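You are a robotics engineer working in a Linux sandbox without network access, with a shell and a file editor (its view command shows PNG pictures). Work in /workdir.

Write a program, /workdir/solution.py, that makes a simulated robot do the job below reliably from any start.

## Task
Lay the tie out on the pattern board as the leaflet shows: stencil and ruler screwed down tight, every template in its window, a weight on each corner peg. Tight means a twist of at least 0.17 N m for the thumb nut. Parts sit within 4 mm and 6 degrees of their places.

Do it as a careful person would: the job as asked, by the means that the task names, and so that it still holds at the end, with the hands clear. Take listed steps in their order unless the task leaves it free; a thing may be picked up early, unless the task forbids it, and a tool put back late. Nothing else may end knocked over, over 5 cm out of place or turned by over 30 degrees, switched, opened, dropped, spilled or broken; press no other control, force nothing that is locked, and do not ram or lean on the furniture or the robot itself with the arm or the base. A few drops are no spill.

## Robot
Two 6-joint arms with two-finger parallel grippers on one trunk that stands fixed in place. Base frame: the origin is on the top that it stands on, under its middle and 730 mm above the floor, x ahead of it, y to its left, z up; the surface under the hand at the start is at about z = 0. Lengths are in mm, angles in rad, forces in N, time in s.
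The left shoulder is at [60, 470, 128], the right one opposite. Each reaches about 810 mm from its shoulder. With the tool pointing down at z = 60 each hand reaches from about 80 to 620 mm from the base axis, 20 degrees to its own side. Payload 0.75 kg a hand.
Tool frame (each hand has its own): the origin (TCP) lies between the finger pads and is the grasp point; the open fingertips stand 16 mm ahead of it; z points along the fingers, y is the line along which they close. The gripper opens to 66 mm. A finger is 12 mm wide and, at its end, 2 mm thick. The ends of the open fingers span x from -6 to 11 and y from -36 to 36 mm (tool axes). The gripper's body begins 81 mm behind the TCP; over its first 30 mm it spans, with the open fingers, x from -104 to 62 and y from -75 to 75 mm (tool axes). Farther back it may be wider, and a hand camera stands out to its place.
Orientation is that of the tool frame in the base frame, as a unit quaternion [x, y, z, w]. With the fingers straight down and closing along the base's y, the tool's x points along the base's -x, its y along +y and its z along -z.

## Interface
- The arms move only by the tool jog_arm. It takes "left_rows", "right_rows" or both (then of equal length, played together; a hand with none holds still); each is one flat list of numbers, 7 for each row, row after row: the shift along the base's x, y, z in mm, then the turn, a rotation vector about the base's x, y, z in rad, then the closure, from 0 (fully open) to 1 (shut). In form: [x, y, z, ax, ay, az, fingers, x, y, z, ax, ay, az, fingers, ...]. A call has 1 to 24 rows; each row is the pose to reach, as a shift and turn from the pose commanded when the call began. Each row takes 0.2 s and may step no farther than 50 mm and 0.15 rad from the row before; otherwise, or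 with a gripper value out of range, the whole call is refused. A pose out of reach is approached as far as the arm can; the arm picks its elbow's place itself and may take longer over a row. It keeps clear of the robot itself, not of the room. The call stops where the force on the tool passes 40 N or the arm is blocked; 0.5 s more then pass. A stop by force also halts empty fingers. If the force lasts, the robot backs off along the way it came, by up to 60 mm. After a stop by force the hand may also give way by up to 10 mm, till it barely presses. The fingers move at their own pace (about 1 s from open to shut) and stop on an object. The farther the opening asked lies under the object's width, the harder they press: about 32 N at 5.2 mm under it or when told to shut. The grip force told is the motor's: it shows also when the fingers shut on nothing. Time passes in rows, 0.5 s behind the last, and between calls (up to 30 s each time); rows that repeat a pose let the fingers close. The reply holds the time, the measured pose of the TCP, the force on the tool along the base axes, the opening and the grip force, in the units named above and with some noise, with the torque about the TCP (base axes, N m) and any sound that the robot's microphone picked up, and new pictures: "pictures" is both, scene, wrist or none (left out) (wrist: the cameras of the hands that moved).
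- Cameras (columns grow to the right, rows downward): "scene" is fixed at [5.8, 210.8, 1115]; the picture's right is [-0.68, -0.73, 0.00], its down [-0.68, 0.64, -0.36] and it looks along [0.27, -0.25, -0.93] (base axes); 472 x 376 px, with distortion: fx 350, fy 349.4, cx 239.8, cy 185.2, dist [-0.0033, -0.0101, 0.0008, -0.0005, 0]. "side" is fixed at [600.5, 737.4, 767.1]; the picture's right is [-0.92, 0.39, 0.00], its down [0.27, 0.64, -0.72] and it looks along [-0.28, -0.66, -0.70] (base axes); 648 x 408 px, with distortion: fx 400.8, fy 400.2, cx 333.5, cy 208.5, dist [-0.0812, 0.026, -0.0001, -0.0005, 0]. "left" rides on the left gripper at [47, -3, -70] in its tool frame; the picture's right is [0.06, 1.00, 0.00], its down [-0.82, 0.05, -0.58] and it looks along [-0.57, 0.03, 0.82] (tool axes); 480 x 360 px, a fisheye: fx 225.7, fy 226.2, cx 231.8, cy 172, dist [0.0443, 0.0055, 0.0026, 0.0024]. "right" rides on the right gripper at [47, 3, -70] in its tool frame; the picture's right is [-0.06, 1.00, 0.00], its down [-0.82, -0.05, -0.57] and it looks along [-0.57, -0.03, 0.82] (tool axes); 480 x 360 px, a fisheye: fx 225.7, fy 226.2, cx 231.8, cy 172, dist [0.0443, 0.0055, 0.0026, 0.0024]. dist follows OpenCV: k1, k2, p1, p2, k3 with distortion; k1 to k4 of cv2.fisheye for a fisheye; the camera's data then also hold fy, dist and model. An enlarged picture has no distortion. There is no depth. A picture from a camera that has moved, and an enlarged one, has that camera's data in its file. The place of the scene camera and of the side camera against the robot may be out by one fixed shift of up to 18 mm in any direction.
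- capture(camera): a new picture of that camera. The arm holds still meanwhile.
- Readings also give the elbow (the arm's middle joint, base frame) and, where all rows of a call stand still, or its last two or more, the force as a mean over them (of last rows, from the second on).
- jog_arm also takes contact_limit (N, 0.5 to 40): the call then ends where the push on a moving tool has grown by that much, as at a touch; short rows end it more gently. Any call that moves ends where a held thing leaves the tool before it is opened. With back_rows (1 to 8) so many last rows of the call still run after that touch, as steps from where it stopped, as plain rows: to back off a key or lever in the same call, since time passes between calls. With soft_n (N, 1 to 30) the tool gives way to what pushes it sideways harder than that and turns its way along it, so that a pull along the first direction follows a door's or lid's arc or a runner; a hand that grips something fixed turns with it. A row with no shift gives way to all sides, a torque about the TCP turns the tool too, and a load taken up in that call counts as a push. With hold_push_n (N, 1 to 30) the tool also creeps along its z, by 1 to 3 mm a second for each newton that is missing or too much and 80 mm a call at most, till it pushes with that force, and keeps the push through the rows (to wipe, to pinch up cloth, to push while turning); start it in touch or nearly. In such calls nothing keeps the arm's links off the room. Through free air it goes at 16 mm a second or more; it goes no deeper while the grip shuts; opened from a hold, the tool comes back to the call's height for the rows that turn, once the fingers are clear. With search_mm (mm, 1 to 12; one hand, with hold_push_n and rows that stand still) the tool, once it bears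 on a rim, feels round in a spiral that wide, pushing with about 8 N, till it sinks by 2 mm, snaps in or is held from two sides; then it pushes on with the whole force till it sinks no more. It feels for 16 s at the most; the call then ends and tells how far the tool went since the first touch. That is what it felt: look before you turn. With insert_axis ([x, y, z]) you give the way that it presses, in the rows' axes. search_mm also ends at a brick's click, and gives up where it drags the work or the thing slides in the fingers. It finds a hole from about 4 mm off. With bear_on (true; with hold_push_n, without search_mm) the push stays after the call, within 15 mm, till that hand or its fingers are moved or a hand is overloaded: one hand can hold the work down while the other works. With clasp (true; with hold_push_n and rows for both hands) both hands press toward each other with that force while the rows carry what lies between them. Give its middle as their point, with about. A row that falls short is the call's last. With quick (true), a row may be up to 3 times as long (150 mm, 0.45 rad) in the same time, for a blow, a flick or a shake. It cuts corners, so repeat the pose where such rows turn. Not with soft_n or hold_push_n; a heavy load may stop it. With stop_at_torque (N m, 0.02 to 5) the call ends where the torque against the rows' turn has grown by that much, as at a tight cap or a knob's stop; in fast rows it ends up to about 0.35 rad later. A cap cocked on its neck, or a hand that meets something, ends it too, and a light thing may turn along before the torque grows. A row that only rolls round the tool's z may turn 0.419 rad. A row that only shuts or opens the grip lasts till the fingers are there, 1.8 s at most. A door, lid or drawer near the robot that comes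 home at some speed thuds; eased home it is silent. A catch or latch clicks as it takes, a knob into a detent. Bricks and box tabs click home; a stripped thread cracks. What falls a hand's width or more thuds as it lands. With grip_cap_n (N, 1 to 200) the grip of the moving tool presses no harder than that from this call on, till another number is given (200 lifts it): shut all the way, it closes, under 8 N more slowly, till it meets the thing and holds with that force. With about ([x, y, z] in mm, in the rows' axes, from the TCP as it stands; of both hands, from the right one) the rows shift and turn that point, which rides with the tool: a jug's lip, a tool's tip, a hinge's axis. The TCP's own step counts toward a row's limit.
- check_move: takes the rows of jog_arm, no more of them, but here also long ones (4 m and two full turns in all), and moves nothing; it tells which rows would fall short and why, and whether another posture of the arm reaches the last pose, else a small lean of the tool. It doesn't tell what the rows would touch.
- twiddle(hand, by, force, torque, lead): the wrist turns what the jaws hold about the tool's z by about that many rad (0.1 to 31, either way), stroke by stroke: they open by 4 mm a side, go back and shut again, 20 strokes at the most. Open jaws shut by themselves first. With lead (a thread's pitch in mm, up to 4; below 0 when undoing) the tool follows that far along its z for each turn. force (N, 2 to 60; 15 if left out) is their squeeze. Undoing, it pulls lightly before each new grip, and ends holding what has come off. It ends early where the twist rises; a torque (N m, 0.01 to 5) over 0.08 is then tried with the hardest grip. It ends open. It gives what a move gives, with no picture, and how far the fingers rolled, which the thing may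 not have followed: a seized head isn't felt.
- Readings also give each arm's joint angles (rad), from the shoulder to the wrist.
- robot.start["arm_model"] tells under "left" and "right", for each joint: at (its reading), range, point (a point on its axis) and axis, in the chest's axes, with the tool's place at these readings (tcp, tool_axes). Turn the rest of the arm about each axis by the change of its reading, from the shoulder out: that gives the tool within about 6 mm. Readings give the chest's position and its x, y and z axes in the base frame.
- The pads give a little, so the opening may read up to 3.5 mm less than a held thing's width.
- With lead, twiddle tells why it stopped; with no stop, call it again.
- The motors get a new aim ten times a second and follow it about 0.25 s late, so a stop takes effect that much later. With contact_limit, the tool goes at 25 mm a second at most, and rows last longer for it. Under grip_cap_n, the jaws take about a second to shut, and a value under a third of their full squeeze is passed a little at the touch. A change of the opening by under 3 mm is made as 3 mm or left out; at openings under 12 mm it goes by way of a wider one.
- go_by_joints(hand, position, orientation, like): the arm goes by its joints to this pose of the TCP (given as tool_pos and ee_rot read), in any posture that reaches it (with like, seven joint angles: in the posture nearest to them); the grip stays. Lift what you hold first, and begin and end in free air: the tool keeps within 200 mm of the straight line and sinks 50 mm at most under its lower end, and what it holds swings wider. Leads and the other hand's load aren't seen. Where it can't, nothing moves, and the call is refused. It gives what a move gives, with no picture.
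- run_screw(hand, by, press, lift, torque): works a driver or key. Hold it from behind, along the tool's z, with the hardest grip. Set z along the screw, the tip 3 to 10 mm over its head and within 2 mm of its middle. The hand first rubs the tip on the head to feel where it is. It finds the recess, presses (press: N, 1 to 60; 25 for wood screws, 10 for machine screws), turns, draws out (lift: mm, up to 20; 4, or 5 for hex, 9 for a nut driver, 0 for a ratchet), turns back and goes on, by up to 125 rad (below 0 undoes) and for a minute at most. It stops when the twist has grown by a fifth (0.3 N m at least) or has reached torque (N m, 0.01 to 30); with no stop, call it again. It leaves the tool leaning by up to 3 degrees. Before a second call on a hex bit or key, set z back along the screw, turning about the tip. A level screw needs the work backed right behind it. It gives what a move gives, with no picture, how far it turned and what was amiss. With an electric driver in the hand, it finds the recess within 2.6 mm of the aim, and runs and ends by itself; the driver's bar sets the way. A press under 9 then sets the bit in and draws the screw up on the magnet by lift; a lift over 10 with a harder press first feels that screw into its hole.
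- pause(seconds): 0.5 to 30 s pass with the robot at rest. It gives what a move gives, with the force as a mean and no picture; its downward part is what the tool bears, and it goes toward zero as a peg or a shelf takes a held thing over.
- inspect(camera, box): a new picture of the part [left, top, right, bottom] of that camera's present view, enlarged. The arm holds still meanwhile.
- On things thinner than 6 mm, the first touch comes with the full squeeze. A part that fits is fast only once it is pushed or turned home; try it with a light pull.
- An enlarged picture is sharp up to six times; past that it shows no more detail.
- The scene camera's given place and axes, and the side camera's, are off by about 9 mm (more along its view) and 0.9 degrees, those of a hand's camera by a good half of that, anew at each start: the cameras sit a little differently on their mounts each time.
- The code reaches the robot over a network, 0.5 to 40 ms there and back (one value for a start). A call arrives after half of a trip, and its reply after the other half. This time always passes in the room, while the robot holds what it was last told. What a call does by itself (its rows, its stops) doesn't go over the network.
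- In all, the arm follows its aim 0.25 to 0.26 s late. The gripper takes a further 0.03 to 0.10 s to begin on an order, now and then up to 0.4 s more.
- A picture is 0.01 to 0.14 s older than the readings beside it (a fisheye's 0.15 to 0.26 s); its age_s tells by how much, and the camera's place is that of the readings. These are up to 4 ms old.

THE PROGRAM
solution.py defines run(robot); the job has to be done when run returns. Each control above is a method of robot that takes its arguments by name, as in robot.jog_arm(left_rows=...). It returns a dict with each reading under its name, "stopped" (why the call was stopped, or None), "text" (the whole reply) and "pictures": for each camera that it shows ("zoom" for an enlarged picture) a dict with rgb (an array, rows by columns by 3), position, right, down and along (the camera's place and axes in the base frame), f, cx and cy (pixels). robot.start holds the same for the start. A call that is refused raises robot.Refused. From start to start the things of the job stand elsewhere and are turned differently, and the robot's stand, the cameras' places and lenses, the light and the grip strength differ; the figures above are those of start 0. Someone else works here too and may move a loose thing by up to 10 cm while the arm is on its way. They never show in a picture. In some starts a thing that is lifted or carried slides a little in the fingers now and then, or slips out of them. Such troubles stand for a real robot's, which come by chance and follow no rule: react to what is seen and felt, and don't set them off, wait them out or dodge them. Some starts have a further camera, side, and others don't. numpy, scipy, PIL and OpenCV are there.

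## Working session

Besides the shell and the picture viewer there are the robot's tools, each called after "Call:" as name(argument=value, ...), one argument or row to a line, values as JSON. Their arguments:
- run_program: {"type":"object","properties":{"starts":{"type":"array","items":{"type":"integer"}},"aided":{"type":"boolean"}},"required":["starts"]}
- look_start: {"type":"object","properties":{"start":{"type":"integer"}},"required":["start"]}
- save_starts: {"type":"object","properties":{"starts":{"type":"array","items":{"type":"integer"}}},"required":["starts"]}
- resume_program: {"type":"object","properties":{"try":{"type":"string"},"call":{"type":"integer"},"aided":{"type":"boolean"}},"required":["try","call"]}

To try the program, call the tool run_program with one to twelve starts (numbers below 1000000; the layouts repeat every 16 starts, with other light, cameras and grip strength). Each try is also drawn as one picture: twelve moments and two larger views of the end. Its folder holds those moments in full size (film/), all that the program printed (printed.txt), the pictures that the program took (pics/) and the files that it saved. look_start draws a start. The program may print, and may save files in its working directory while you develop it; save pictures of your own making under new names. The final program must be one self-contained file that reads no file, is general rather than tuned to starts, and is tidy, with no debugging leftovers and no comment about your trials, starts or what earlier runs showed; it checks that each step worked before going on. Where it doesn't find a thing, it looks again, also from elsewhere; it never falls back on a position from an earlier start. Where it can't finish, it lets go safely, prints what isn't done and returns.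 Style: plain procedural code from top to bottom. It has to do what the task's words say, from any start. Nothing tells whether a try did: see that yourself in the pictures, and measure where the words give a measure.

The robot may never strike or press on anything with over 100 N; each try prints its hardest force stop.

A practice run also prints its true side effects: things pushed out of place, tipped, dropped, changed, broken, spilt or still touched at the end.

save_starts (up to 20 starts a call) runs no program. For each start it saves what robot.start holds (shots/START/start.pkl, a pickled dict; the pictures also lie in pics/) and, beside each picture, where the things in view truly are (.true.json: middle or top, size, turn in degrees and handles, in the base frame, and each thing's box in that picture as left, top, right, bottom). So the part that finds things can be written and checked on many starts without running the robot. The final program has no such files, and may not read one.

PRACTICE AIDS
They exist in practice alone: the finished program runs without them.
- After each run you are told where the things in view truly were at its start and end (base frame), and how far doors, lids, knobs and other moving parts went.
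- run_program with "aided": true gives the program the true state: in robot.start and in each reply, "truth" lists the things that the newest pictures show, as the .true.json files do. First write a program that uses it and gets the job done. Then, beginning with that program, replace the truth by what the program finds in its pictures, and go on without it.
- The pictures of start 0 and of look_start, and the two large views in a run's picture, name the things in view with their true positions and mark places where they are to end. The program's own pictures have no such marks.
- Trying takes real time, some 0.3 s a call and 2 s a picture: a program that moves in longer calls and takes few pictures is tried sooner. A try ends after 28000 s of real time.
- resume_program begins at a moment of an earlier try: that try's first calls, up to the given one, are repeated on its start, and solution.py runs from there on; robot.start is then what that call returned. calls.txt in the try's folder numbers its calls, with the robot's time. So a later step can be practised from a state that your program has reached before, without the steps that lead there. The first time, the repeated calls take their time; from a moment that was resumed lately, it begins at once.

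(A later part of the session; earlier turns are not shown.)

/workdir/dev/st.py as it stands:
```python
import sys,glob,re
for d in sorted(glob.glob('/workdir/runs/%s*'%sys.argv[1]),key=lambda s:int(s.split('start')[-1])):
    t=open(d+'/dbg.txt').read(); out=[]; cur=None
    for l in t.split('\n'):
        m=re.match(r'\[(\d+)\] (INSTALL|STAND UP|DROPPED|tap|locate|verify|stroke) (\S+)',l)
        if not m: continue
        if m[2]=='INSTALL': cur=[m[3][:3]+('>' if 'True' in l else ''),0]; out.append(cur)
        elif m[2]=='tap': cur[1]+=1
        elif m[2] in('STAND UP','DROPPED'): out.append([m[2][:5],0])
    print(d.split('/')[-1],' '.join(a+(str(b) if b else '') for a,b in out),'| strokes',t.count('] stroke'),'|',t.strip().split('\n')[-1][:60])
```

Call:
run_program(
  starts=[40,41,42,43,44,45,46,47,48,49,50,51],
)

```text
start 40: the program ran to its end; ended at 1416 s after 1055 calls; force stops 0; side effects: none; picture: runs/036_start40/film.png
truly, at the start (base frame, mm): pattern board middle [403.0, -11.0, 28.0], turned -90.0 degrees; tie stencil middle [455.0, 364.0, 21.0], turned -27.0 degrees; guide ruler middle [238.0, -11.0, 20.0], turned -90.0 degrees; knot template middle [398.0, -337.0, 21.0], turned -70.0 degrees; upper blade template middle [477.0, -263.0, 21.0], turned -105.0 degrees; middle blade template middle [343.0, -418.0, 21.0], turned 110.0 degrees; lower blade template middle [317.0, -261.0, 21.0], turned -100.0 degrees; tip template middle [503.0, -464.0, 18.0], turned -113.0 degrees; collar template middle [482.0, -336.0, 21.0], turned -110.0 degrees; collar template middle [398.0, -250.0, 21.0], turned -52.0 degrees; pattern weight middle [236.0, 174.0, 20.0], turned -90.0 degrees; pattern weight middle [236.0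, -196.0, 20.0], turned -90.0 degrees; pattern weight middle [235.0, -286.0, 20.0], turned -90.0 degrees; pattern weight middle [235.0, -376.0, 20.0], turned -90.0 degrees; thumb nut middle [228.0, 419.0, 17.0], turned -22.0 degrees; thumb nut middle [140.0, 124.0, 8.0], turned 47.0 degrees
truly, at the end (base frame, mm): pattern board middle [401.0, -11.0, 28.0], turned -90.0 degrees; tie stencil middle [401.0, -10.0, 37.0], turned -90.0 degrees; guide ruler middle [339.0, -10.0, 31.0], turned -90.0 degrees; knot template middle [424.0, 71.0, 37.0], turned -90.0 degrees; upper blade template middle [425.0, 28.0, 37.0], turned -91.0 degrees; middle blade template middle [426.0, -9.0, 37.0], turned -90.0 degrees; lower blade template middle [424.0, -48.0, 37.0], turned -90.0 degrees; tip template middle [422.0, -84.0, 37.0], turned -91.0 degrees; collar template middle [387.0, 70.0, 37.0], turned -90.0 degrees; collar template middle [461.0, 70.0, 37.0], turned -90.0 degrees; pattern weight middle [476.0, 146.0, 28.0], turned -126.0 degrees; pattern weight middle [476.0, -170.0, 28.0], turned -25.0 degrees; pattern weight middle [327.0, 148.0, 28.0], turned -127.0 degrees; pattern weight middle [326.0, -169.0, 28.0], turned -68.0 degrees; thumb nut middle [337.0, -106.0, 41.0], turned -24.0 degrees; thumb nut middle [338.0, 84.0, 41.0], turned 48.0 degrees
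The tie is laid out.

start 41: the program ran to its end; ended at 1261 s after 925 calls; force stops 0; side effects: none; picture: runs/036_start41/film.png
truly, at the start (base frame, mm): pattern board middle [398.0, 12.0, 28.0], turned -90.0 degrees; tie stencil middle [382.0, 405.0, 21.0], turned 54.0 degrees; guide ruler middle [233.0, 11.0, 20.0], turned -90.0 degrees; knot template middle [372.0, -317.0, 21.0], turned 5.0 degrees; upper blade template middle [474.0, -240.0, 21.0], turned -105.0 degrees; middle blade template middle [371.0, -416.0, 21.0], turned 144.0 degrees; lower blade template middle [315.0, -239.0, 21.0], turned -100.0 degrees; tip template middle [504.0, -406.0, 21.0], turned 27.0 degrees; collar template middle [480.0, -313.0, 21.0], turned -110.0 degrees; collar template middle [407.0, -231.0, 21.0], turned -25.0 degrees; pattern weight middle [230.0, 196.0, 20.0], turned -90.0 degrees; pattern weight middle [233.0, -174.0, 20.0], turned -90.0 degrees; pattern weight middle [233.0, -264.0, 20.0], turned -90.0 degrees; pattern weight middle [234.0, -354.0, 20.0], turned -90.0 degrees; thumb nut middle [147.0, 328.0, 8.0], turned 40.0 degrees; thumb nut middle [187.0, 413.0, 17.0], turned -58.0 degrees
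truly, at the end (base frame, mm): pattern board middle [396.0, 12.0, 28.0], turned -89.0 degrees; tie stencil middle [396.0, 12.0, 37.0], turned -89.0 degrees; guide ruler middle [333.0, 12.0, 31.0], turned -89.0 degrees; knot template middle [417.0, 94.0, 37.0], turned -89.0 degrees; upper blade template middle [419.0, 51.0, 37.0], turned -90.0 degrees; middle blade template middle [419.0, 14.0, 37.0], turned -90.0 degrees; lower blade template middle [420.0, -25.0, 37.0], turned -89.0 degrees; tip template middle [419.0, -61.0, 37.0], turned -89.0 degrees; collar template middle [381.0, 92.0, 37.0], turned -90.0 degrees; collar template middle [454.0, 93.0, 37.0], turned -89.0 degrees; pattern weight middle [469.0, 170.0, 28.0], turned -113.0 degrees; pattern weight middle [474.0, -145.0, 28.0], turned -56.0 degrees; pattern weight middle [320.0, 168.0, 28.0], turned -160.0 degrees; pattern weight middle [324.0, -148.0, 28.0], turned -57.0 degrees; thumb nut middle [332.0, 106.0, 41.0], turned -18.0 degrees; thumb nut middle [335.0, -84.0, 41.0], turned -89.0 degrees
The tie is laid out.

start 42: the program ran to its end; ended at 2310 s after 1410 calls; force stops 0; side effects: none; picture: runs/036_start42/film.png
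truly, at the start (base frame, mm): pattern board middle [394.0, -14.0, 28.0], turned -91.0 degrees; tie stencil middle [397.0, 383.0, 21.0], turned -61.0 degrees; guide ruler middle [230.0, -11.0, 20.0], turned -91.0 degrees; knot template middle [490.0, -450.0, 21.0], turned 152.0 degrees; upper blade template middle [465.0, -267.0, 21.0], turned -106.0 degrees; middle blade template middle [319.0, -392.0, 21.0], turned -28.0 degrees; lower blade template middle [306.0, -263.0, 21.0], turned -101.0 degrees; tip template middle [412.0, -436.0, 21.0], turned 150.0 degrees; collar template middle [470.0, -340.0, 21.0], turned -111.0 degrees; collar template middle [401.0, -278.0, 21.0], turned 74.0 degrees; pattern weight middle [230.0, 174.0, 20.0], turned -91.0 degrees; pattern weight middle [225.0, -196.0, 20.0], turned -91.0 degrees; pattern weight middle [224.0, -286.0, 20.0], turned -91.0 degrees; pattern weight middle [223.0, -376.0, 20.0], turned -91.0 degrees; thumb nut middle [190.0, 240.0, 17.0], turned -63.0 degrees; thumb nut middle [122.0, 196.0, 8.0], turned -87.0 degrees
truly, at the end (base frame, mm): pattern board middle [393.0, -13.0, 28.0], turned -91.0 degrees; tie stencil middle [393.0, -13.0, 37.0], turned -91.0 degrees; guide ruler middle [330.0, -12.0, 31.0], turned -91.0 degrees; knot template middle [417.0, 68.0, 37.0], turned -91.0 degrees; upper blade template middle [417.0, 26.0, 37.0], turned -90.0 degrees; middle blade template middle [416.0, -12.0, 37.0], turned -90.0 degrees; lower blade template middle [416.0, -51.0, 37.0], turned -91.0 degrees; tip template middle [413.0, -86.0, 37.0], turned -91.0 degrees; collar template middle [470.0, -340.0, 21.0], turned -111.0 degrees; collar template middle [140.0, -12.0, 10.0], turned 169.0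 degrees; pattern weight middle [230.0, 174.0, 20.0], turned -91.0 degrees; pattern weight middle [225.0, -196.0, 20.0], turned -91.0 degrees; pattern weight middle [224.0, -286.0, 20.0], turned -91.0 degrees; pattern weight middle [223.0, -376.0, 20.0], turned -91.0 degrees; thumb nut middle [332.0, 83.0, 41.0], turned -81.0 degrees; thumb nut middle [329.0, -107.0, 41.0], turned 46.0 degrees
Not in place: teal template, pink template, weight, weight, weight, weight

start 43: the program ran to its end; ended at 1695 s after 1296 calls; force stops 0; side effects: none; picture: runs/036_start43/film.png
truly, at the start (base frame, mm): pattern board middle [398.0, -8.0, 28.0], turned -90.0 degrees; tie stencil middle [374.0, 386.0, 21.0], turned 96.0 degrees; guide ruler middle [233.0, -8.0, 20.0], turned -90.0 degrees; knot template middle [394.0, -334.0, 21.0], turned -70.0 degrees; upper blade template middle [474.0, -235.0, 21.0], turned -91.0 degrees; middle blade template middle [358.0, -433.0, 21.0], turned 69.0 degrees; lower blade template middle [314.0, -258.0, 21.0], turned -100.0 degrees; tip template middle [505.0, -323.0, 21.0], turned -170.0 degrees; collar template middle [305.0, -334.0, 21.0], turned -116.0 degrees; collar template middle [418.0, -237.0, 21.0], turned -14.0 degrees; pattern weight middle [231.0, 177.0, 20.0], turned -90.0 degrees; pattern weight middle [232.0, -193.0, 20.0], turned -90.0 degrees; pattern weight middle [232.0, -283.0, 20.0], turned -90.0 degrees; pattern weight middle [232.0, -373.0, 20.0], turned -90.0 degrees; thumb nut middle [136.0, 263.0, 8.0], turned -135.0 degrees; thumb nut middle [85.0, 151.0, 8.0], turned 125.0 degrees
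truly, at the end (base frame, mm): pattern board middle [398.0, -8.0, 28.0], turned -90.0 degrees; tie stencil middle [399.0, -7.0, 37.0], turned -90.0 degrees; guide ruler middle [335.0, -7.0, 31.0], turned -90.0 degrees; knot template middle [421.0, 75.0, 37.0], turned -90.0 degrees; upper blade template middle [422.0, 33.0, 37.0], turned -90.0 degrees; middle blade template middle [422.0, -4.0, 37.0], turned -90.0 degrees; lower blade template middle [422.0, -44.0, 37.0], turned -90.0 degrees; tip template middle [420.0, -80.0, 37.0], turned -90.0 degrees; collar template middle [384.0, 73.0, 37.0], turned -90.0 degrees; collar template middle [457.0, 74.0, 37.0], turned -91.0 degrees; pattern weight middle [472.0, 150.0, 28.0], turned -147.0 degrees; pattern weight middle [474.0, -166.0, 28.0], turned -51.0 degrees; pattern weight middle [324.0, 150.0, 28.0], turned -128.0 degrees; pattern weight middle [324.0, -166.0, 28.0], turned -54.0 degrees; thumb nut middle [335.0, -103.0, 41.0], turned 105.0 degrees; thumb nut middle [335.0, 87.0, 41.0], turned 122.0 degrees
The tie is laid out.

start 44: the program ran to its end; ended at 1376 s after 1010 calls; force stops 0; side effects: none; picture: runs/036_start44/film.png
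truly, at the start (base frame, mm): pattern board middle [402.0, -1.0, 28.0], turned -90.0 degrees; tie stencil middle [497.0, 316.0, 21.0], turned -3.0 degrees; guide ruler middle [237.0, 0.0, 20.0], turned -90.0 degrees; knot template middle [496.0, -453.0, 18.0], turned 5.0 degrees; upper blade template middle [474.0, -254.0, 21.0], turned -105.0 degrees; middle blade template middle [314.0, -398.0, 21.0], turned -80.0 degrees; lower blade template middle [315.0, -251.0, 21.0], turned -100.0 degrees; tip template middle [409.0, -429.0, 21.0], turned 46.0 degrees; collar template middle [479.0, -327.0, 21.0], turned -110.0 degrees; collar template middle [408.0, -320.0, 21.0], turned -127.0 degrees; pattern weight middle [236.0, 185.0, 20.0], turned -90.0 degrees; pattern weight middle [233.0, -185.0, 20.0], turned -90.0 degrees; pattern weight middle [233.0, -275.0, 20.0], turned -90.0 degrees; pattern weight middle [232.0, -365.0, 20.0], turned -90.0 degrees; thumb nut middle [162.0, 304.0, 8.0], turned 138.0 degrees; thumb nut middle [55.0, 298.0, 8.0], turned 167.0 degrees
truly, at the end (base frame, mm): pattern board middle [401.0, 0.0, 28.0], turned -91.0 degrees; tie stencil middle [402.0, -1.0, 37.0], turned -91.0 degrees; guide ruler middle [339.0, 0.0, 31.0], turned -90.0 degrees; knot template middle [425.0, 80.0, 37.0], turned -91.0 degrees; upper blade template middle [426.0, 39.0, 37.0], turned -91.0 degrees; middle blade template middle [425.0, 1.0, 37.0], turned -91.0 degrees; lower blade template middle [424.0, -39.0, 37.0], turned -91.0 degrees; tip template middle [422.0, -74.0, 37.0], turned -91.0 degrees; collar template middle [387.0, 79.0, 37.0], turned -91.0 degrees; collar template middle [461.0, 80.0, 37.0], turned -90.0 degrees; pattern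 weight middle [477.0, 158.0, 28.0], turned -104.0 degrees; pattern weight middle [474.0, -159.0, 28.0], turned -72.0 degrees; pattern weight middle [328.0, 158.0, 28.0], turned -147.0 degrees; pattern weight middle [325.0, -158.0, 28.0], turned -63.0 degrees; thumb nut middle [339.0, 95.0, 41.0], turned 130.0 degrees; thumb nut middle [337.0, -95.0, 41.0], turned -149.0 degrees
The tie is laid out.

start 45: the program ran to its end; ended at 1495 s after 1038 calls; force stops 0; side effects: none; picture: runs/036_start45/film.png
truly, at the start (base frame, mm): pattern board middle [394.0, -5.0, 28.0], turned -91.0 degrees; tie stencil middle [419.0, 373.0, 21.0], turned 85.0 degrees; guide ruler middle [229.0, -3.0, 20.0], turned -91.0 degrees; knot template middle [384.0, -332.0, 21.0], turned -71.0 degrees; upper blade template middle [456.0, -262.0, 21.0], turned 4.0 degrees; middle blade template middle [327.0, -450.0, 20.0], turned -83.0 degrees; lower blade template middle [305.0, -254.0, 21.0], turned -101.0 degrees; tip template middle [410.0, -421.0, 21.0], turned 26.0 degrees; collar template middle [495.0, -330.0, 21.0], turned -2.0 degrees; collar template middle [385.0, -261.0, 21.0], turned -76.0 degrees; pattern weight middle [230.0, 182.0, 20.0], turned -91.0 degrees; pattern weight middle [224.0, -188.0, 20.0], turned -91.0 degrees; pattern weight middle [223.0, -278.0, 20.0], turned -91.0 degrees; pattern weight middle [221.0, -368.0, 20.0], turned -91.0 degrees; thumb nut middle [236.0, 397.0, 17.0], turned -84.0 degrees; thumb nut middle [124.0, 126.0, 8.0], turned -57.0 degrees
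truly, at the end (base frame, mm): pattern board middle [390.0, -5.0, 28.0], turned -91.0 degrees; tie stencil middle [391.0, -4.0, 37.0], turned -91.0 degrees; guide ruler middle [327.0, -5.0, 31.0], turned -91.0 degrees; knot template middle [414.0, 76.0, 37.0], turned -91.0 degrees; upper blade template middle [415.0, 32.0, 37.0], turned -91.0 degrees; middle blade template middle [414.0, -3.0, 37.0], turned -91.0 degrees; lower blade template middle [413.0, -43.0, 37.0], turned -91.0 degrees; tip template middle [411.0, -78.0, 37.0], turned -91.0 degrees; collar template middle [378.0, 77.0, 37.0], turned -91.0 degrees; collar template middle [452.0, 74.0, 37.0], turned -91.0 degrees; pattern weight middle [468.0, 150.0, 28.0], turned -102.0 degrees; pattern weight middle [463.0, -164.0, 28.0], turned -50.0 degrees; pattern weight middle [319.0, 154.0, 28.0], turned -144.0 degrees; pattern weight middle [312.0, -161.0, 28.0], turned -43.0 degrees; thumb nut middle [326.0, -99.0, 41.0], turned -83.0 degrees; thumb nut middle [329.0, 91.0, 41.0], turned -32.0 degrees
The tie is laid out.

start 46: the program ran to its end; ended at 692 s after 509 calls; force stops 5, the hardest at 82 N; side effects: none; picture: runs/036_start46/film.png
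truly, at the start (base frame, mm): pattern board middle [392.0, 20.0, 28.0], turned -89.0 degrees; tie stencil middle [390.0, 432.0, 21.0], turned 158.0 degrees; guide ruler middle [227.0, 16.0, 20.0], turned -89.0 degrees; knot template middle [330.0, -309.0, 21.0], turned -152.0 degrees; upper blade template middle [404.0, -239.0, 21.0], turned -12.0 degrees; middle blade template middle [315.0, -380.0, 21.0], turned -79.0 degrees; lower blade template middle [312.0, -232.0, 21.0], turned -99.0 degrees; tip template middle [451.0, -419.0, 21.0], turned -172.0 degrees; collar template middle [419.0, -310.0, 21.0], turned 145.0 degrees; collar template middle [530.0, -385.0, 17.0], turned 23.0 degrees; pattern weight middle [222.0, 201.0, 20.0], turned -89.0 degrees; pattern weight middle [229.0, -169.0, 20.0], turned -89.0 degrees; pattern weight middle [231.0, -259.0, 20.0], turned -89.0 degrees; pattern weight middle [233.0, -349.0, 20.0], turned -89.0 degrees; thumb nut middle [70.0, 120.0, 8.0], turned 63.0 degrees; thumb nut middle [183.0, 424.0, 17.0], turned -43.0 degrees
truly, at the end (base frame, mm): pattern board middle [391.0, 21.0, 28.0], turned -89.0 degrees; tie stencil middle [392.0, 20.0, 37.0], turned -89.0 degrees; guide ruler middle [328.0, 19.0, 31.0], turned -89.0 degrees; knot template middle [330.0, -309.0, 21.0], turned -152.0 degrees; upper blade template middle [404.0, -239.0, 21.0], turned -12.0 degrees; middle blade template middle [315.0, -380.0, 21.0], turned -79.0 degrees; lower blade template middle [312.0, -232.0, 21.0], turned -99.0 degrees; tip template middle [451.0, -419.0, 21.0], turned -172.0 degrees; collar template middle [419.0, -310.0, 21.0], turned 145.0 degrees; collar template middle [531.0, -385.0, 17.0], turned 25.0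 degrees; pattern weight middle [222.0, 201.0, 20.0], turned -89.0 degrees; pattern weight middle [229.0, -169.0, 20.0], turned -89.0 degrees; pattern weight middle [231.0, -259.0, 20.0], turned -89.0 degrees; pattern weight middle [233.0, -349.0, 20.0], turned -89.0 degrees; thumb nut middle [326.0, 115.0, 41.0], turned -4.0 degrees; thumb nut middle [183.0, 424.0, 17.0], turned -43.0 degrees
Not in place: nut, blue template, red template, orange template, purple template, yellow template, teal template, pink template, weight, weight, weight, weight

start 47: the program ran to its end; ended at 1367 s after 1019 calls; force stops 0; side effects: none; picture: runs/036_start47/film.png
truly, at the start (base frame, mm): pattern board middle [400.0, 16.0, 28.0], turned -91.0 degrees; tie stencil middle [405.0, 367.0, 21.0], turned -7.0 degrees; guide ruler middle [235.0, 17.0, 20.0], turned -91.0 degrees; knot template middle [400.0, -372.0, 21.0], turned -15.0 degrees; upper blade template middle [472.0, -237.0, 21.0], turned -106.0 degrees; middle blade template middle [311.0, -339.0, 21.0], turned -114.0 degrees; lower blade template middle [331.0, -241.0, 21.0], turned 27.0 degrees; tip template middle [475.0, -383.0, 21.0], turned -66.0 degrees; collar template middle [477.0, -310.0, 21.0], turned -111.0 degrees; collar template middle [413.0, -230.0, 21.0], turned 86.0 degrees; pattern weight middle [235.0, 202.0, 20.0], turned -91.0 degrees; pattern weight middle [231.0, -168.0, 20.0], turned -91.0 degrees; pattern weight middle [231.0, -258.0, 20.0], turned -91.0 degrees; pattern weight middle [230.0, -348.0, 20.0], turned -91.0 degrees; thumb nut middle [154.0, 220.0, 8.0], turned -74.0 degrees; thumb nut middle [202.0, 355.0, 17.0], turned 157.0 degrees
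truly, at the end (base frame, mm): pattern board middle [400.0, 17.0, 28.0], turned -91.0 degrees; tie stencil middle [401.0, 17.0, 37.0], turned -91.0 degrees; guide ruler middle [337.0, 17.0, 31.0], turned -91.0 degrees; knot template middle [424.0, 99.0, 37.0], turned -91.0 degrees; upper blade template middle [425.0, 57.0, 37.0], turned -91.0 degrees; middle blade template middle [424.0, 20.0, 37.0], turned -92.0 degrees; lower blade template middle [423.0, -21.0, 37.0], turned -91.0 degrees; tip template middle [421.0, -56.0, 37.0], turned -91.0 degrees; collar template middle [387.0, 99.0, 37.0], turned -91.0 degrees; collar template middle [461.0, 97.0, 37.0], turned -91.0 degrees; pattern weight middle [478.0, 172.0, 28.0], turned -147.0 degrees; pattern weight middle [472.0, -143.0, 28.0], turned -46.0 degrees; pattern weight middle [329.0, 175.0, 28.0], turned -104.0 degrees; pattern weight middle [323.0, -139.0, 28.0], turned -71.0 degrees; thumb nut middle [339.0, 113.0, 41.0], turned -82.0 degrees; thumb nut middle [335.0, -77.0, 41.0], turned -16.0 degrees
The tie is laid out.

start 48: the program ran to its end; ended at 1390 s after 1020 calls; force stops 0; side effects: none; picture: runs/036_start48/film.png
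truly, at the start (base frame, mm): pattern board middle [395.0, -10.0, 28.0], turned -90.0 degrees; tie stencil middle [427.0, 365.0, 21.0], turned -124.0 degrees; guide ruler middle [230.0, -10.0, 20.0], turned -90.0 degrees; knot template middle [510.0, -437.0, 21.0], turned -137.0 degrees; upper blade template middle [452.0, -275.0, 21.0], turned -176.0 degrees; middle blade template middle [303.0, -459.0, 19.0], turned 18.0 degrees; lower blade template middle [310.0, -260.0, 21.0], turned -100.0 degrees; tip template middle [408.0, -424.0, 21.0], turned -114.0 degrees; collar template middle [474.0, -335.0, 21.0], turned -110.0 degrees; collar template middle [391.0, -265.0, 21.0], turned -75.0 degrees; pattern weight middle [228.0, 175.0, 20.0], turned -90.0 degrees; pattern weight middle [228.0, -195.0, 20.0], turned -90.0 degrees; pattern weight middle [228.0, -285.0, 20.0], turned -90.0 degrees; pattern weight middle [228.0, -375.0, 20.0], turned -90.0 degrees; thumb nut middle [106.0, 351.0, 8.0], turned -86.0 degrees; thumb nut middle [212.0, 418.0, 17.0], turned -103.0 degrees
truly, at the end (base frame, mm): pattern board middle [394.0, -9.0, 28.0], turned -90.0 degrees; tie stencil middle [395.0, -9.0, 37.0], turned -90.0 degrees; guide ruler middle [332.0, -9.0, 31.0], turned -90.0 degrees; knot template middle [417.0, 72.0, 37.0], turned -90.0 degrees; upper blade template middle [418.0, 30.0, 37.0], turned -90.0 degrees; middle blade template middle [418.0, -8.0, 37.0], turned -91.0 degrees; lower blade template middle [418.0, -47.0, 37.0], turned -90.0 degrees; tip template middle [416.0, -82.0, 37.0], turned -90.0 degrees; collar template middle [379.0, 70.0, 37.0], turned -90.0 degrees; collar template middle [454.0, 72.0, 37.0], turned -90.0 degrees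; pattern weight middle [468.0, 148.0, 28.0], turned -129.0 degrees; pattern weight middle [470.0, -167.0, 28.0], turned -73.0 degrees; pattern weight middle [319.0, 149.0, 28.0], turned -136.0 degrees; pattern weight middle [319.0, -167.0, 28.0], turned -63.0 degrees; thumb nut middle [331.0, 86.0, 41.0], turned -64.0 degrees; thumb nut middle [331.0, -104.0, 41.0], turned -121.0 degrees
The tie is laid out.

start 49: the program ran to its end; ended at 1549 s after 1101 calls; force stops 0; side effects: none; picture: runs/036_start49/film.png
truly, at the start (base frame, mm): pattern board middle [395.0, -10.0, 28.0], turned -90.0 degrees; tie stencil middle [409.0, 354.0, 21.0], turned -15.0 degrees; guide ruler middle [230.0, -10.0, 20.0], turned -90.0 degrees; knot template middle [396.0, -434.0, 21.0], turned -3.0 degrees; upper blade template middle [520.0, -265.0, 20.0], turned 155.0 degrees; middle blade template middle [315.0, -434.0, 21.0], turned 2.0 degrees; lower blade template middle [310.0, -260.0, 21.0], turned -100.0 degrees; tip template middle [470.0, -433.0, 21.0], turned 161.0 degrees; collar template middle [502.0, -349.0, 21.0], turned 5.0 degrees; collar template middle [394.0, -299.0, 21.0], turned -126.0 degrees; pattern weight middle [228.0, 175.0, 20.0], turned -90.0 degrees; pattern weight middle [228.0, -195.0, 20.0], turned -90.0 degrees; pattern weight middle [228.0, -285.0, 20.0], turned -90.0 degrees; pattern weight middle [228.0, -375.0, 20.0], turned -90.0 degrees; thumb nut middle [103.0, 111.0, 8.0], turned 139.0 degrees; thumb nut middle [237.0, 376.0, 17.0], turned -104.0 degrees
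truly, at the end (base frame, mm): pattern board middle [396.0, -11.0, 28.0], turned -91.0 degrees; tie stencil middle [395.0, -10.0, 37.0], turned -91.0 degrees; guide ruler middle [333.0, -10.0, 31.0], turned -91.0 degrees; knot template middle [419.0, 70.0, 37.0], turned -91.0 degrees; upper blade template middle [420.0, 29.0, 37.0], turned -91.0 degrees; middle blade template middle [419.0, -9.0, 37.0], turned -91.0 degrees; lower blade template middle [418.0, -49.0, 37.0], turned -91.0 degrees; tip template middle [415.0, -84.0, 37.0], turned -91.0 degrees; collar template middle [382.0, 71.0, 37.0], turned -91.0 degrees; collar template middle [455.0, 69.0, 37.0], turned -91.0 degrees; pattern weight middle [473.0, 146.0, 28.0], turned -111.0 degrees; pattern weight middle [468.0, -170.0, 28.0], turned -63.0 degrees; pattern weight middle [324.0, 148.0, 28.0], turned -131.0 degrees; pattern weight middle [319.0, -167.0, 28.0], turned -71.0 degrees; thumb nut middle [335.0, 85.0, 41.0], turned 95.0 degrees; thumb nut middle [331.0, -105.0, 41.0], turned -71.0 degrees
The tie is laid out.

start 50: the program ran to its end; ended at 454 s after 370 calls; force stops 0; side effects: none; picture: runs/036_start50/film.png
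truly, at the start (base frame, mm): pattern board middle [395.0, -10.0, 28.0], turned -90.0 degrees; tie stencil middle [334.0, 358.0, 21.0], turned -81.0 degrees; guide ruler middle [230.0, -10.0, 20.0], turned -90.0 degrees; knot template middle [391.0, -336.0, 21.0], turned -70.0 degrees; upper blade template middle [483.0, -268.0, 21.0], turned -110.0 degrees; middle blade template middle [306.0, -381.0, 21.0], turned 81.0 degrees; lower blade template middle [310.0, -260.0, 21.0], turned -100.0 degrees; tip template middle [402.0, -426.0, 21.0], turned 146.0 degrees; collar template middle [475.0, -335.0, 21.0], turned -110.0 degrees; collar template middle [498.0, -423.0, 21.0], turned -149.0 degrees; pattern weight middle [228.0, 175.0, 20.0], turned -90.0 degrees; pattern weight middle [228.0, -195.0, 20.0], turned -90.0 degrees; pattern weight middle [228.0, -285.0, 20.0], turned -90.0 degrees; pattern weight middle [228.0, -375.0, 20.0], turned -90.0 degrees; thumb nut middle [177.0, 364.0, 11.0], turned -17.0 degrees; thumb nut middle [133.0, 351.0, 8.0], turned -48.0 degrees
truly, at the end (base frame, mm): pattern board middle [395.0, -10.0, 28.0], turned -90.0 degrees; tie stencil middle [395.0, -9.0, 37.0], turned -90.0 degrees; guide ruler middle [332.0, -10.0, 32.0], turned -90.0 degrees; knot template middle [391.0, -336.0, 21.0], turned -70.0 degrees; upper blade template middle [483.0, -268.0, 21.0], turned -110.0 degrees; middle blade template middle [306.0, -381.0, 21.0], turned 81.0 degrees; lower blade template middle [310.0, -260.0, 21.0], turned -100.0 degrees; tip template middle [402.0, -426.0, 21.0], turned 146.0 degrees; collar template middle [475.0, -335.0, 21.0], turned -110.0 degrees; collar template middle [498.0, -423.0, 21.0], turned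 -149.0 degrees; pattern weight middle [228.0, 175.0, 20.0], turned -90.0 degrees; pattern weight middle [228.0, -195.0, 20.0], turned -90.0 degrees; pattern weight middle [228.0, -285.0, 20.0], turned -90.0 degrees; pattern weight middle [228.0, -375.0, 20.0], turned -90.0 degrees; thumb nut middle [177.0, 364.0, 11.0], turned -17.0 degrees; thumb nut middle [133.0, 351.0, 8.0], turned -48.0 degrees
Not in place: nut, nut, blue template, red template, orange template, purple template, yellow template, teal template, pink template, weight, weight, weight, weight

start 51: the program ran to its end; ended at 1268 s after 973 calls; force stops 0; side effects: none; picture: runs/036_start51/film.png
truly, at the start (base frame, mm): pattern board middle [394.0, -26.0, 28.0], turned -90.0 degrees; tie stencil middle [331.0, 355.0, 21.0], turned -19.0 degrees; guide ruler middle [229.0, -25.0, 20.0], turned -90.0 degrees; knot template middle [307.0, -359.0, 21.0], turned 2.0 degrees; upper blade template middle [469.0, -330.0, 21.0], turned -165.0 degrees; middle blade template middle [369.0, -451.0, 21.0], turned 17.0 degrees; lower blade template middle [307.0, -276.0, 21.0], turned -100.0 degrees; tip template middle [486.0, -429.0, 21.0], turned 170.0 degrees; collar template middle [387.0, -353.0, 21.0], turned -28.0 degrees; collar template middle [387.0, -281.0, 21.0], turned -75.0 degrees; pattern weight middle [228.0, 160.0, 20.0], turned -90.0 degrees; pattern weight middle [225.0, -210.0, 20.0], turned -90.0 degrees; pattern weight middle [225.0, -300.0, 20.0], turned -90.0 degrees; pattern weight middle [224.0, -390.0, 20.0], turned -90.0 degrees; thumb nut middle [80.0, 249.0, 8.0], turned 140.0 degrees; thumb nut middle [125.0, 155.0, 8.0], turned -112.0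 degrees
truly, at the end (base frame, mm): pattern board middle [393.0, -26.0, 28.0], turned -91.0 degrees; tie stencil middle [394.0, -26.0, 37.0], turned -91.0 degrees; guide ruler middle [331.0, -25.0, 31.0], turned -91.0 degrees; knot template middle [417.0, 56.0, 37.0], turned -90.0 degrees; upper blade template middle [417.0, 14.0, 37.0], turned -90.0 degrees; middle blade template middle [418.0, -23.0, 37.0], turned -91.0 degrees; lower blade template middle [417.0, -64.0, 37.0], turned -90.0 degrees; tip template middle [415.0, -99.0, 37.0], turned -90.0 degrees; collar template middle [379.0, 54.0, 37.0], turned -91.0 degrees; collar template middle [453.0, 55.0, 37.0], turned -90.0 degrees; pattern weight middle [470.0, 130.0, 28.0], turned -117.0 degrees; pattern weight middle [467.0, -185.0, 28.0], turned -52.0 degrees; pattern weight middle [319.0, 132.0, 28.0], turned -137.0 degrees; pattern weight middle [318.0, -183.0, 28.0], turned -44.0 degrees; thumb nut middle [329.0, -121.0, 41.0], turned -140.0 degrees; thumb nut middle [331.0, 69.0, 41.0], turned -114.0 degrees
The tie is laid out.
```

```bash
cd /workdir; python3 dev/st.py 036
```

```text
036_start40 ste1 rul2 nut1 nut> nut1 blu1 red> red red red> red3 ora1 pur1 yel1 tea> tea7 pin1 wei1 wei1 wei> DROPP wei> wei DROPP wei1 wei1 | strokes 22 | The tie is laid out.
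036_start41 ste1 rul2 nut1 nut> nut1 blu2 red> red1 ora1 pur1 yel1 tea> tea1 pin> pin2 wei1 wei1 wei> wei1 wei1 | strokes 24 | The tie is laid out.
036_start42 ste1 rul DROPP rul1 nut DROPP nut1 nut> nut1 blu1 red> red2 ora1 pur pur1 yel4 tea> tea DROPP | strokes 24 | Not in place: teal template, pink template, weight, weight, 
036_start43 ste1 rul1 nut DROPP nut1 nut> DROPP STAND nut> STAND STAND DROPP nut> nut1 blu1 red> red1 ora1 pur2 yel9 blu4 yel1 tea> tea4 pin1 wei2 wei1 wei> wei DROPP wei DROPP wei1 wei1 | strokes 23 | The tie is laid out.
036_start44 ste2 rul1 nut1 nut> nut5 blu1 red> red red2 ora1 pur1 yel1 tea> tea2 pin1 wei2 wei1 wei> wei1 wei1 | strokes 26 | The tie is laid out.
036_start45 ste1 rul1 nut2 nut> nut1 blu> blu1 red> red1 ora1 pur1 yel1 tea> tea1 pin> pin2 wei1 wei1 wei> wei1 wei1 | strokes 35 | The tie is laid out.
036_start46 ste1 rul2 nut1 nut> nut> nut> nut> nut> nut> nut> nut> nut> nut> nut> | strokes 13 | Not in place: nut, blue template, red template, orange templ
036_start47 ste2 rul1 nut1 nut> nut DROPP nut1 blu> blu3 red> red2 ora1 pur1 yel2 tea> tea2 pin> pin2 wei1 wei1 wei> wei1 wei1 | strokes 22 | The tie is laid out.
036_start48 ste1 rul1 nut nut nut DROPP nut1 nut> nut2 blu1 red> red1 ora2 pur1 yel1 tea> tea1 pin2 wei1 wei1 wei> wei1 wei1 | strokes 27 | The tie is laid out.
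036_start49 ste1 rul1 nut1 nut> nut1 blu> blu1 red> red1 ora1 pur1 yel1 tea> tea2 pin> pin4 wei1 wei1 wei> wei1 wei1 | strokes 39 | The tie is laid out.
036_start50 ste1 rul1 STAND STAND STAND STAND STAND STAND STAND STAND STAND STAND STAND STAND STAND STAND | strokes 0 | Not in place: nut, nut, blue template, red template, orange 
036_start51 ste1 rul1 nut nut1 nut> nut1 blu1 red> red2 ora3 pur1 yel6 tea> tea1 pin1 wei1 wei1 wei> wei1 wei1 | strokes 21 | The tie is laid out.
```

```bash
cd /workdir; sed -n '/checkpoint p3/,$p' runs/036_start46/dbg.txt | cut -c1-230 | head -32; echo ======; sed -n '/checkpoint p2/,$p' runs/036_start50/dbg.txt | cut -c1-200 | head -22; echo ======; sed -n '/checkpoint p9/,$p' runs/036_start42/dbg.txt | cut -c1-170 | grep -v 'press' | head -40
```

```text
checkpoint p3 334
[334] INSTALL nut left 1.28 True 24.7 11.46
[340] locate nut 1.0 80 0.56 [181.49 423.23   8.33] [-1.77  1.   -1.07] 0.1
[340] INSTALL nut left 1.32 True 24.7 11.46
[347] locate nut 0.99 79 0.55 [180.67 422.32   8.51] [-0.82 -0.91  0.18] 0.09
[347] INSTALL nut left 2.07 True 24.7 21.77
  [352] left hand out of reach, approached as far as the arm can: row 1 (row 1: the arm would meet the robot's body; short by 11.0 mm and 0.017 rad)
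[354] locate nut 1.0 80 0.58 [181.71 423.56   8.69] [1.04 1.23 0.18] 0.02
  [355] left hand out of reach, approached as far as the arm can: row 1 (row 1: the arm would meet the robot's body; short by 29.0 mm and 0.017 rad)
  [356] left hand out of reach, approached as far as the arm can: row 1 (row 1: the arm would meet the robot's body; short by 32.0 mm and 0.07 rad)
  [357] left hand out of reach, approached as far as the arm can: row 1 (row 1: the arm would meet the robot's body; short by 32.0 mm and 0.07 rad)
  [358] left hand out of reach, approached as far as the arm can: row 1 (row 1: the arm would meet the robot's body; short by 32.0 mm and 0.07 rad)
  [359] left hand out of reach, approached as far as the arm can: row 1 (row 1: the arm would meet the robot's body; short by 33.0 mm and 0.07 rad)
  [360] left hand out of reach, approached as far as the arm can: row 1 (row 1: the arm would meet the robot's body; short by 12.0 mm and 0.017 rad)
  [361] left hand out of reach, approached as far as the arm can: row 1 (row 1: the arm would meet the robot's body; short by 24.0 mm and 0.017 rad)
  [362] left hand out of reach, approached as far as the arm can: row 1 (row 1: the arm would meet the robot's body; short by 34.0 mm and 0.087 rad)
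  [363] left hand out of reach, approached as far as the arm can: row 1 (row 1: the arm would meet the robot's body; short by 32.0 mm and 0.087 rad)
  [364] left hand out of reach, approached as far as the arm can: row 1 (row 1: the arm would meet the robot's body; short by 33.0 mm and 0.087 rad)
  [365] left hand out of reach, approached as far as the arm can: row 1 (row 1: the arm would meet the robot's body; short by 35.0 mm and 0.087 rad)
  [366] left hand out of reach, approached as far as the arm can: row 1 (row 1: the arm would meet the robot's body; short by 35.0 mm and 0.087 rad)
  [367] left hand out of reach, approached as far as the arm can: row 1 (row 1: the arm would meet the robot's body; short by 32.0 mm and 0.087 rad)
[367] at grip [ 0.89 63.38  0.84  0.73]
[367] closed 42.0 [ 0.89 63.38  0.84  0.73]
[369] INSTALL nut left 2.09 True 24.7 21.77
REFUSED go_by_joints it found no way there; nothing moved
[374] locate nut 1.0 80 0.56 [180.61 422.68   8.97] [-1.09 -0.88  0.28] 0.04
  [375] left hand out of reach, approached as far as the arm can: row 1 (row 1: the arm would meet the robot's body; short by 11.0 mm and 0.017 rad)
  [376] left hand out of reach, approached as far as the arm can: row 1 (row 1: the arm would meet the robot's body; short by 27.0 mm and 0.07 rad)
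  [377] left hand out of reach, approached as far as the arm can: row 1 (row 1: the arm would meet the robot's body; short by 26.0 mm and 0.07 rad)
  [378] left hand out of reach, approached as far as the arm can: row 1 (row 1: the arm would meet the robot's body; short by 26.0 mm and 0.07 rad)
  [379] left hand out of reach, approached as far as the arm can: row 1 (row 1: the arm would meet the robot's body; short by 27.0 mm and 0.07 rad)
  [380] left hand out of reach, approached as far as the arm can: row 1 (row 1: the arm would meet the robot's body; short by 12.0 mm and 0.017 rad)
======
checkpoint p2 195
[195] STAND UP left 8.45 54.06 0.0
[201] locate nut 0.85 102 0.47 [180.81 366.68   6.64] [-0.24  1.15 -1.09] 53.88
  [204] left hand out of reach, approached as far as the arm can: row 1 (row 1: the arm would meet the robot's body; short by 5.0 mm and 0.0 rad)
  [205] left hand out of reach, approached as far as the arm can: row 1 (row 1: the arm would meet the robot's body; short by 26.0 mm and 0.017 rad)
  [206] left hand out of reach, approached as far as the arm can: row 1 (row 1: the arm would meet the robot's body; short by 3.0 mm and 0.017 rad)
  [207] left hand out of reach, approached as far as the arm can: row 1 (row 1: the arm would meet the robot's body; short by 4.0 mm and 0.017 rad)
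  [208] left hand out of reach, approached as far as the arm can: row 1 (row 1: the arm would meet the robot's body; short by 4.0 mm and 0.017 rad)
  [209] left hand out of reach, approached as far as the arm can: row 1 (row 1: the arm would meet the robot's body; short by 5.0 mm and 0.017 rad)
  [210] left hand out of reach, approached as far as the arm can: row 1 (row 1: the arm would meet the robot's body; short by 4.0 mm and 0.017 rad)
  [211] left hand out of reach, approached as far as the arm can: row 1 (row 1: the arm would meet the robot's body; short by 4.0 mm and 0.017 rad)
[211] at grip [ 1.67 18.36  0.08  0.16]
[211] closed 41.5 [ 1.67 18.36  0.08  0.16]
[213] STAND UP left 9.14 53.88 0.0
[216] locate nut 0.8 94 0.44 [180.48 366.33   6.61] [-0.33 -0.36 -0.03] 54.12
[216] STAND UP left 9.19 54.12 0.0
[219] locate nut 0.86 103 0.47 [180.85 366.34   6.71] [0.38 0.02 0.1 ] 54.21
  [220] left hand out of reach, approached as far as the arm can: row 2 (row 2: the arm would meet the robot's body; short by 7.0 mm and 0.0 rad)
  [221] left hand out of reach, approached as far as the arm can: row 2 (row 2: the arm would meet the robot's body; short by 10.0 mm and 0.017 rad)
  [222] left hand out of reach, approached as far as the arm can: row 2 (row 2: the arm would meet the robot's body; short by 7.0 mm and 0.017 rad)
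  [224] left hand out of reach, approached as far as the arm can: row 1 (row 1: the arm would meet the robot's body; short by 9.0 mm and 0.0 rad)
  [225] left hand out of reach, approached as far as the arm can: row 1 (row 1: the arm would meet the robot's body; short by 16.0 mm and 0.017 rad)
======
checkpoint p9 696
[696] INSTALL teal right 0.24 True 10 0.0
[699] locate teal 0.95 117 0.4 [ 410.06 -275.55    9.75] [1.53 1.13 0.18] 0.24
[701] at grip [0.71 1.02 0.05 0.03]
[702] closed 8.9 [0.74 1.5  0.04 0.13]
[707] hold 0.71 81 0.4 [-0.43  0.36  2.37] [-0.19  0.15  0.16]
[710] set down [1.09 0.77 0.75]
[713] INSTALL teal left 0.64 False 10 11.46
[722] locate teal 0.96 143 0.41 [141.95  -0.71   1.41] [ 1.   -1.16  0.66] 0.82
[725] at grip [1.   0.59 0.17 0.34]
[726] closed 8.9 [1.3  0.45 0.28 0.55]
  [728] STOPPED stopped in row 4 (left hand): the held thing left the tool; the commanded pose is now the measured one
[728] DROPPED teal [143.99   0.58  94.59]
[732] spot teal [149.04  -5.15  14.  ] 0.23 63 0.19 20.22 [151.6   -1.82  20.11]
[736] spot teal [149.04  -5.04  14.  ] 0.38 73 0.18 31.95 [144.82  -3.74  19.54]
[746] spot teal [148.88  -0.58  14.  ] 0.39 54 0.15 18.52 [151.6   -1.52   7.57]
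[758] spot teal [149.    -4.97  14.  ] 0.54 57 0.16 0.14 [151.13   5.45   0.02]
[763] spot teal [150.04  -4.24  14.  ] 0.37 36 0.14 29.32 [149.91  -3.37  16.66]
[799] spot teal [149.26  -0.82  14.  ] 0.4 67 0.17 28.7 [147.19   2.25   3.92]
[810] spot teal [148.72  -4.49  14.  ] 0.48 49 0.14 0.14 [152.09   5.87   0.11]
[815] spot teal [154.69  -5.16  14.  ] 0.48 75 0.19 27.42 [151.22  -6.09   6.32]
[850] spot teal [149.61  -0.91  14.  ] 0.41 65 0.17 24.91 [148.4   -0.64   1.37]
[861] spot teal [150.    -3.88  14.  ] 0.56 54 0.15 0.09 [152.44   7.91   0.26]
[866] spot teal [151.8   -3.42  14.  ] 0.45 78 0.22 26.3 [154.74  -3.22  18.72]
[881] spot teal [151.15  -8.88  14.  ] 0.32 38 0.13 0.26 [141.71  -6.59  -0.05]
[902] spot teal [149.43  -0.62  14.  ] 0.42 56 0.16 16.41 [152.11  -3.31   5.98]
[913] spot teal [149.25  -4.36  14.  ] 0.56 52 0.15 0.09 [151.92   6.91   0.12]
[918] spot teal [151.05  -3.86  14.  ] 0.42 54 0.19 25.33 [149.57  -6.07   5.72]
[933] spot teal [150.42  -9.09  14.  ] 0.6 55 0.19 48.58 [153.03 -11.99   5.45]
[954] spot teal [149.55  -1.52  14.  ] 0.38 62 0.17 29.67 [146.51   7.38  10.25]
[965] spot teal [150.    -4.17  14.  ] 0.38 40 0.11 0.0 [149.54  -3.49   9.03]
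[970] spot teal [151.34  -4.    14.  ] 0.39 75 0.2 26.35 [155.12  -2.73  20.32]
[1005] spot teal [149.04  -1.08  14.  ] 0.41 69 0.18 29.4 [147.51   2.04   4.17]
[1016] spot teal [148.69  -4.08  14.  ] 0.54 54 0.16 0.05 [151.8    6.73   0.17]
[1021] spot teal [151.01  -3.6   14.  ] 0.33 54 0.24 28.64 [150.45  -0.25  23.27]
[1056] spot teal [149.97  -1.05  14.  ] 0.4 58 0.16 17.02 [150.63   6.76  16.7 ]
[1067] spot teal [149.87  -4.15  14.  ] 0.49 48 0.14 0.15 [151.77   6.17   0.09]
[1072] spot teal [150.81  -3.56  14.  ] 0.35 62 0.18 20.58 [152.65  -1.54  22.46]
[1087] spot teal [150.64  -8.45  14.  ] 0.57 61 0.2 49.33 [154.82 -13.2    9.47]
[1108] spot teal [149.63  -0.53  14.  ] 0.42 57 0.16 16.2 [150.51   6.22  15.91]
```

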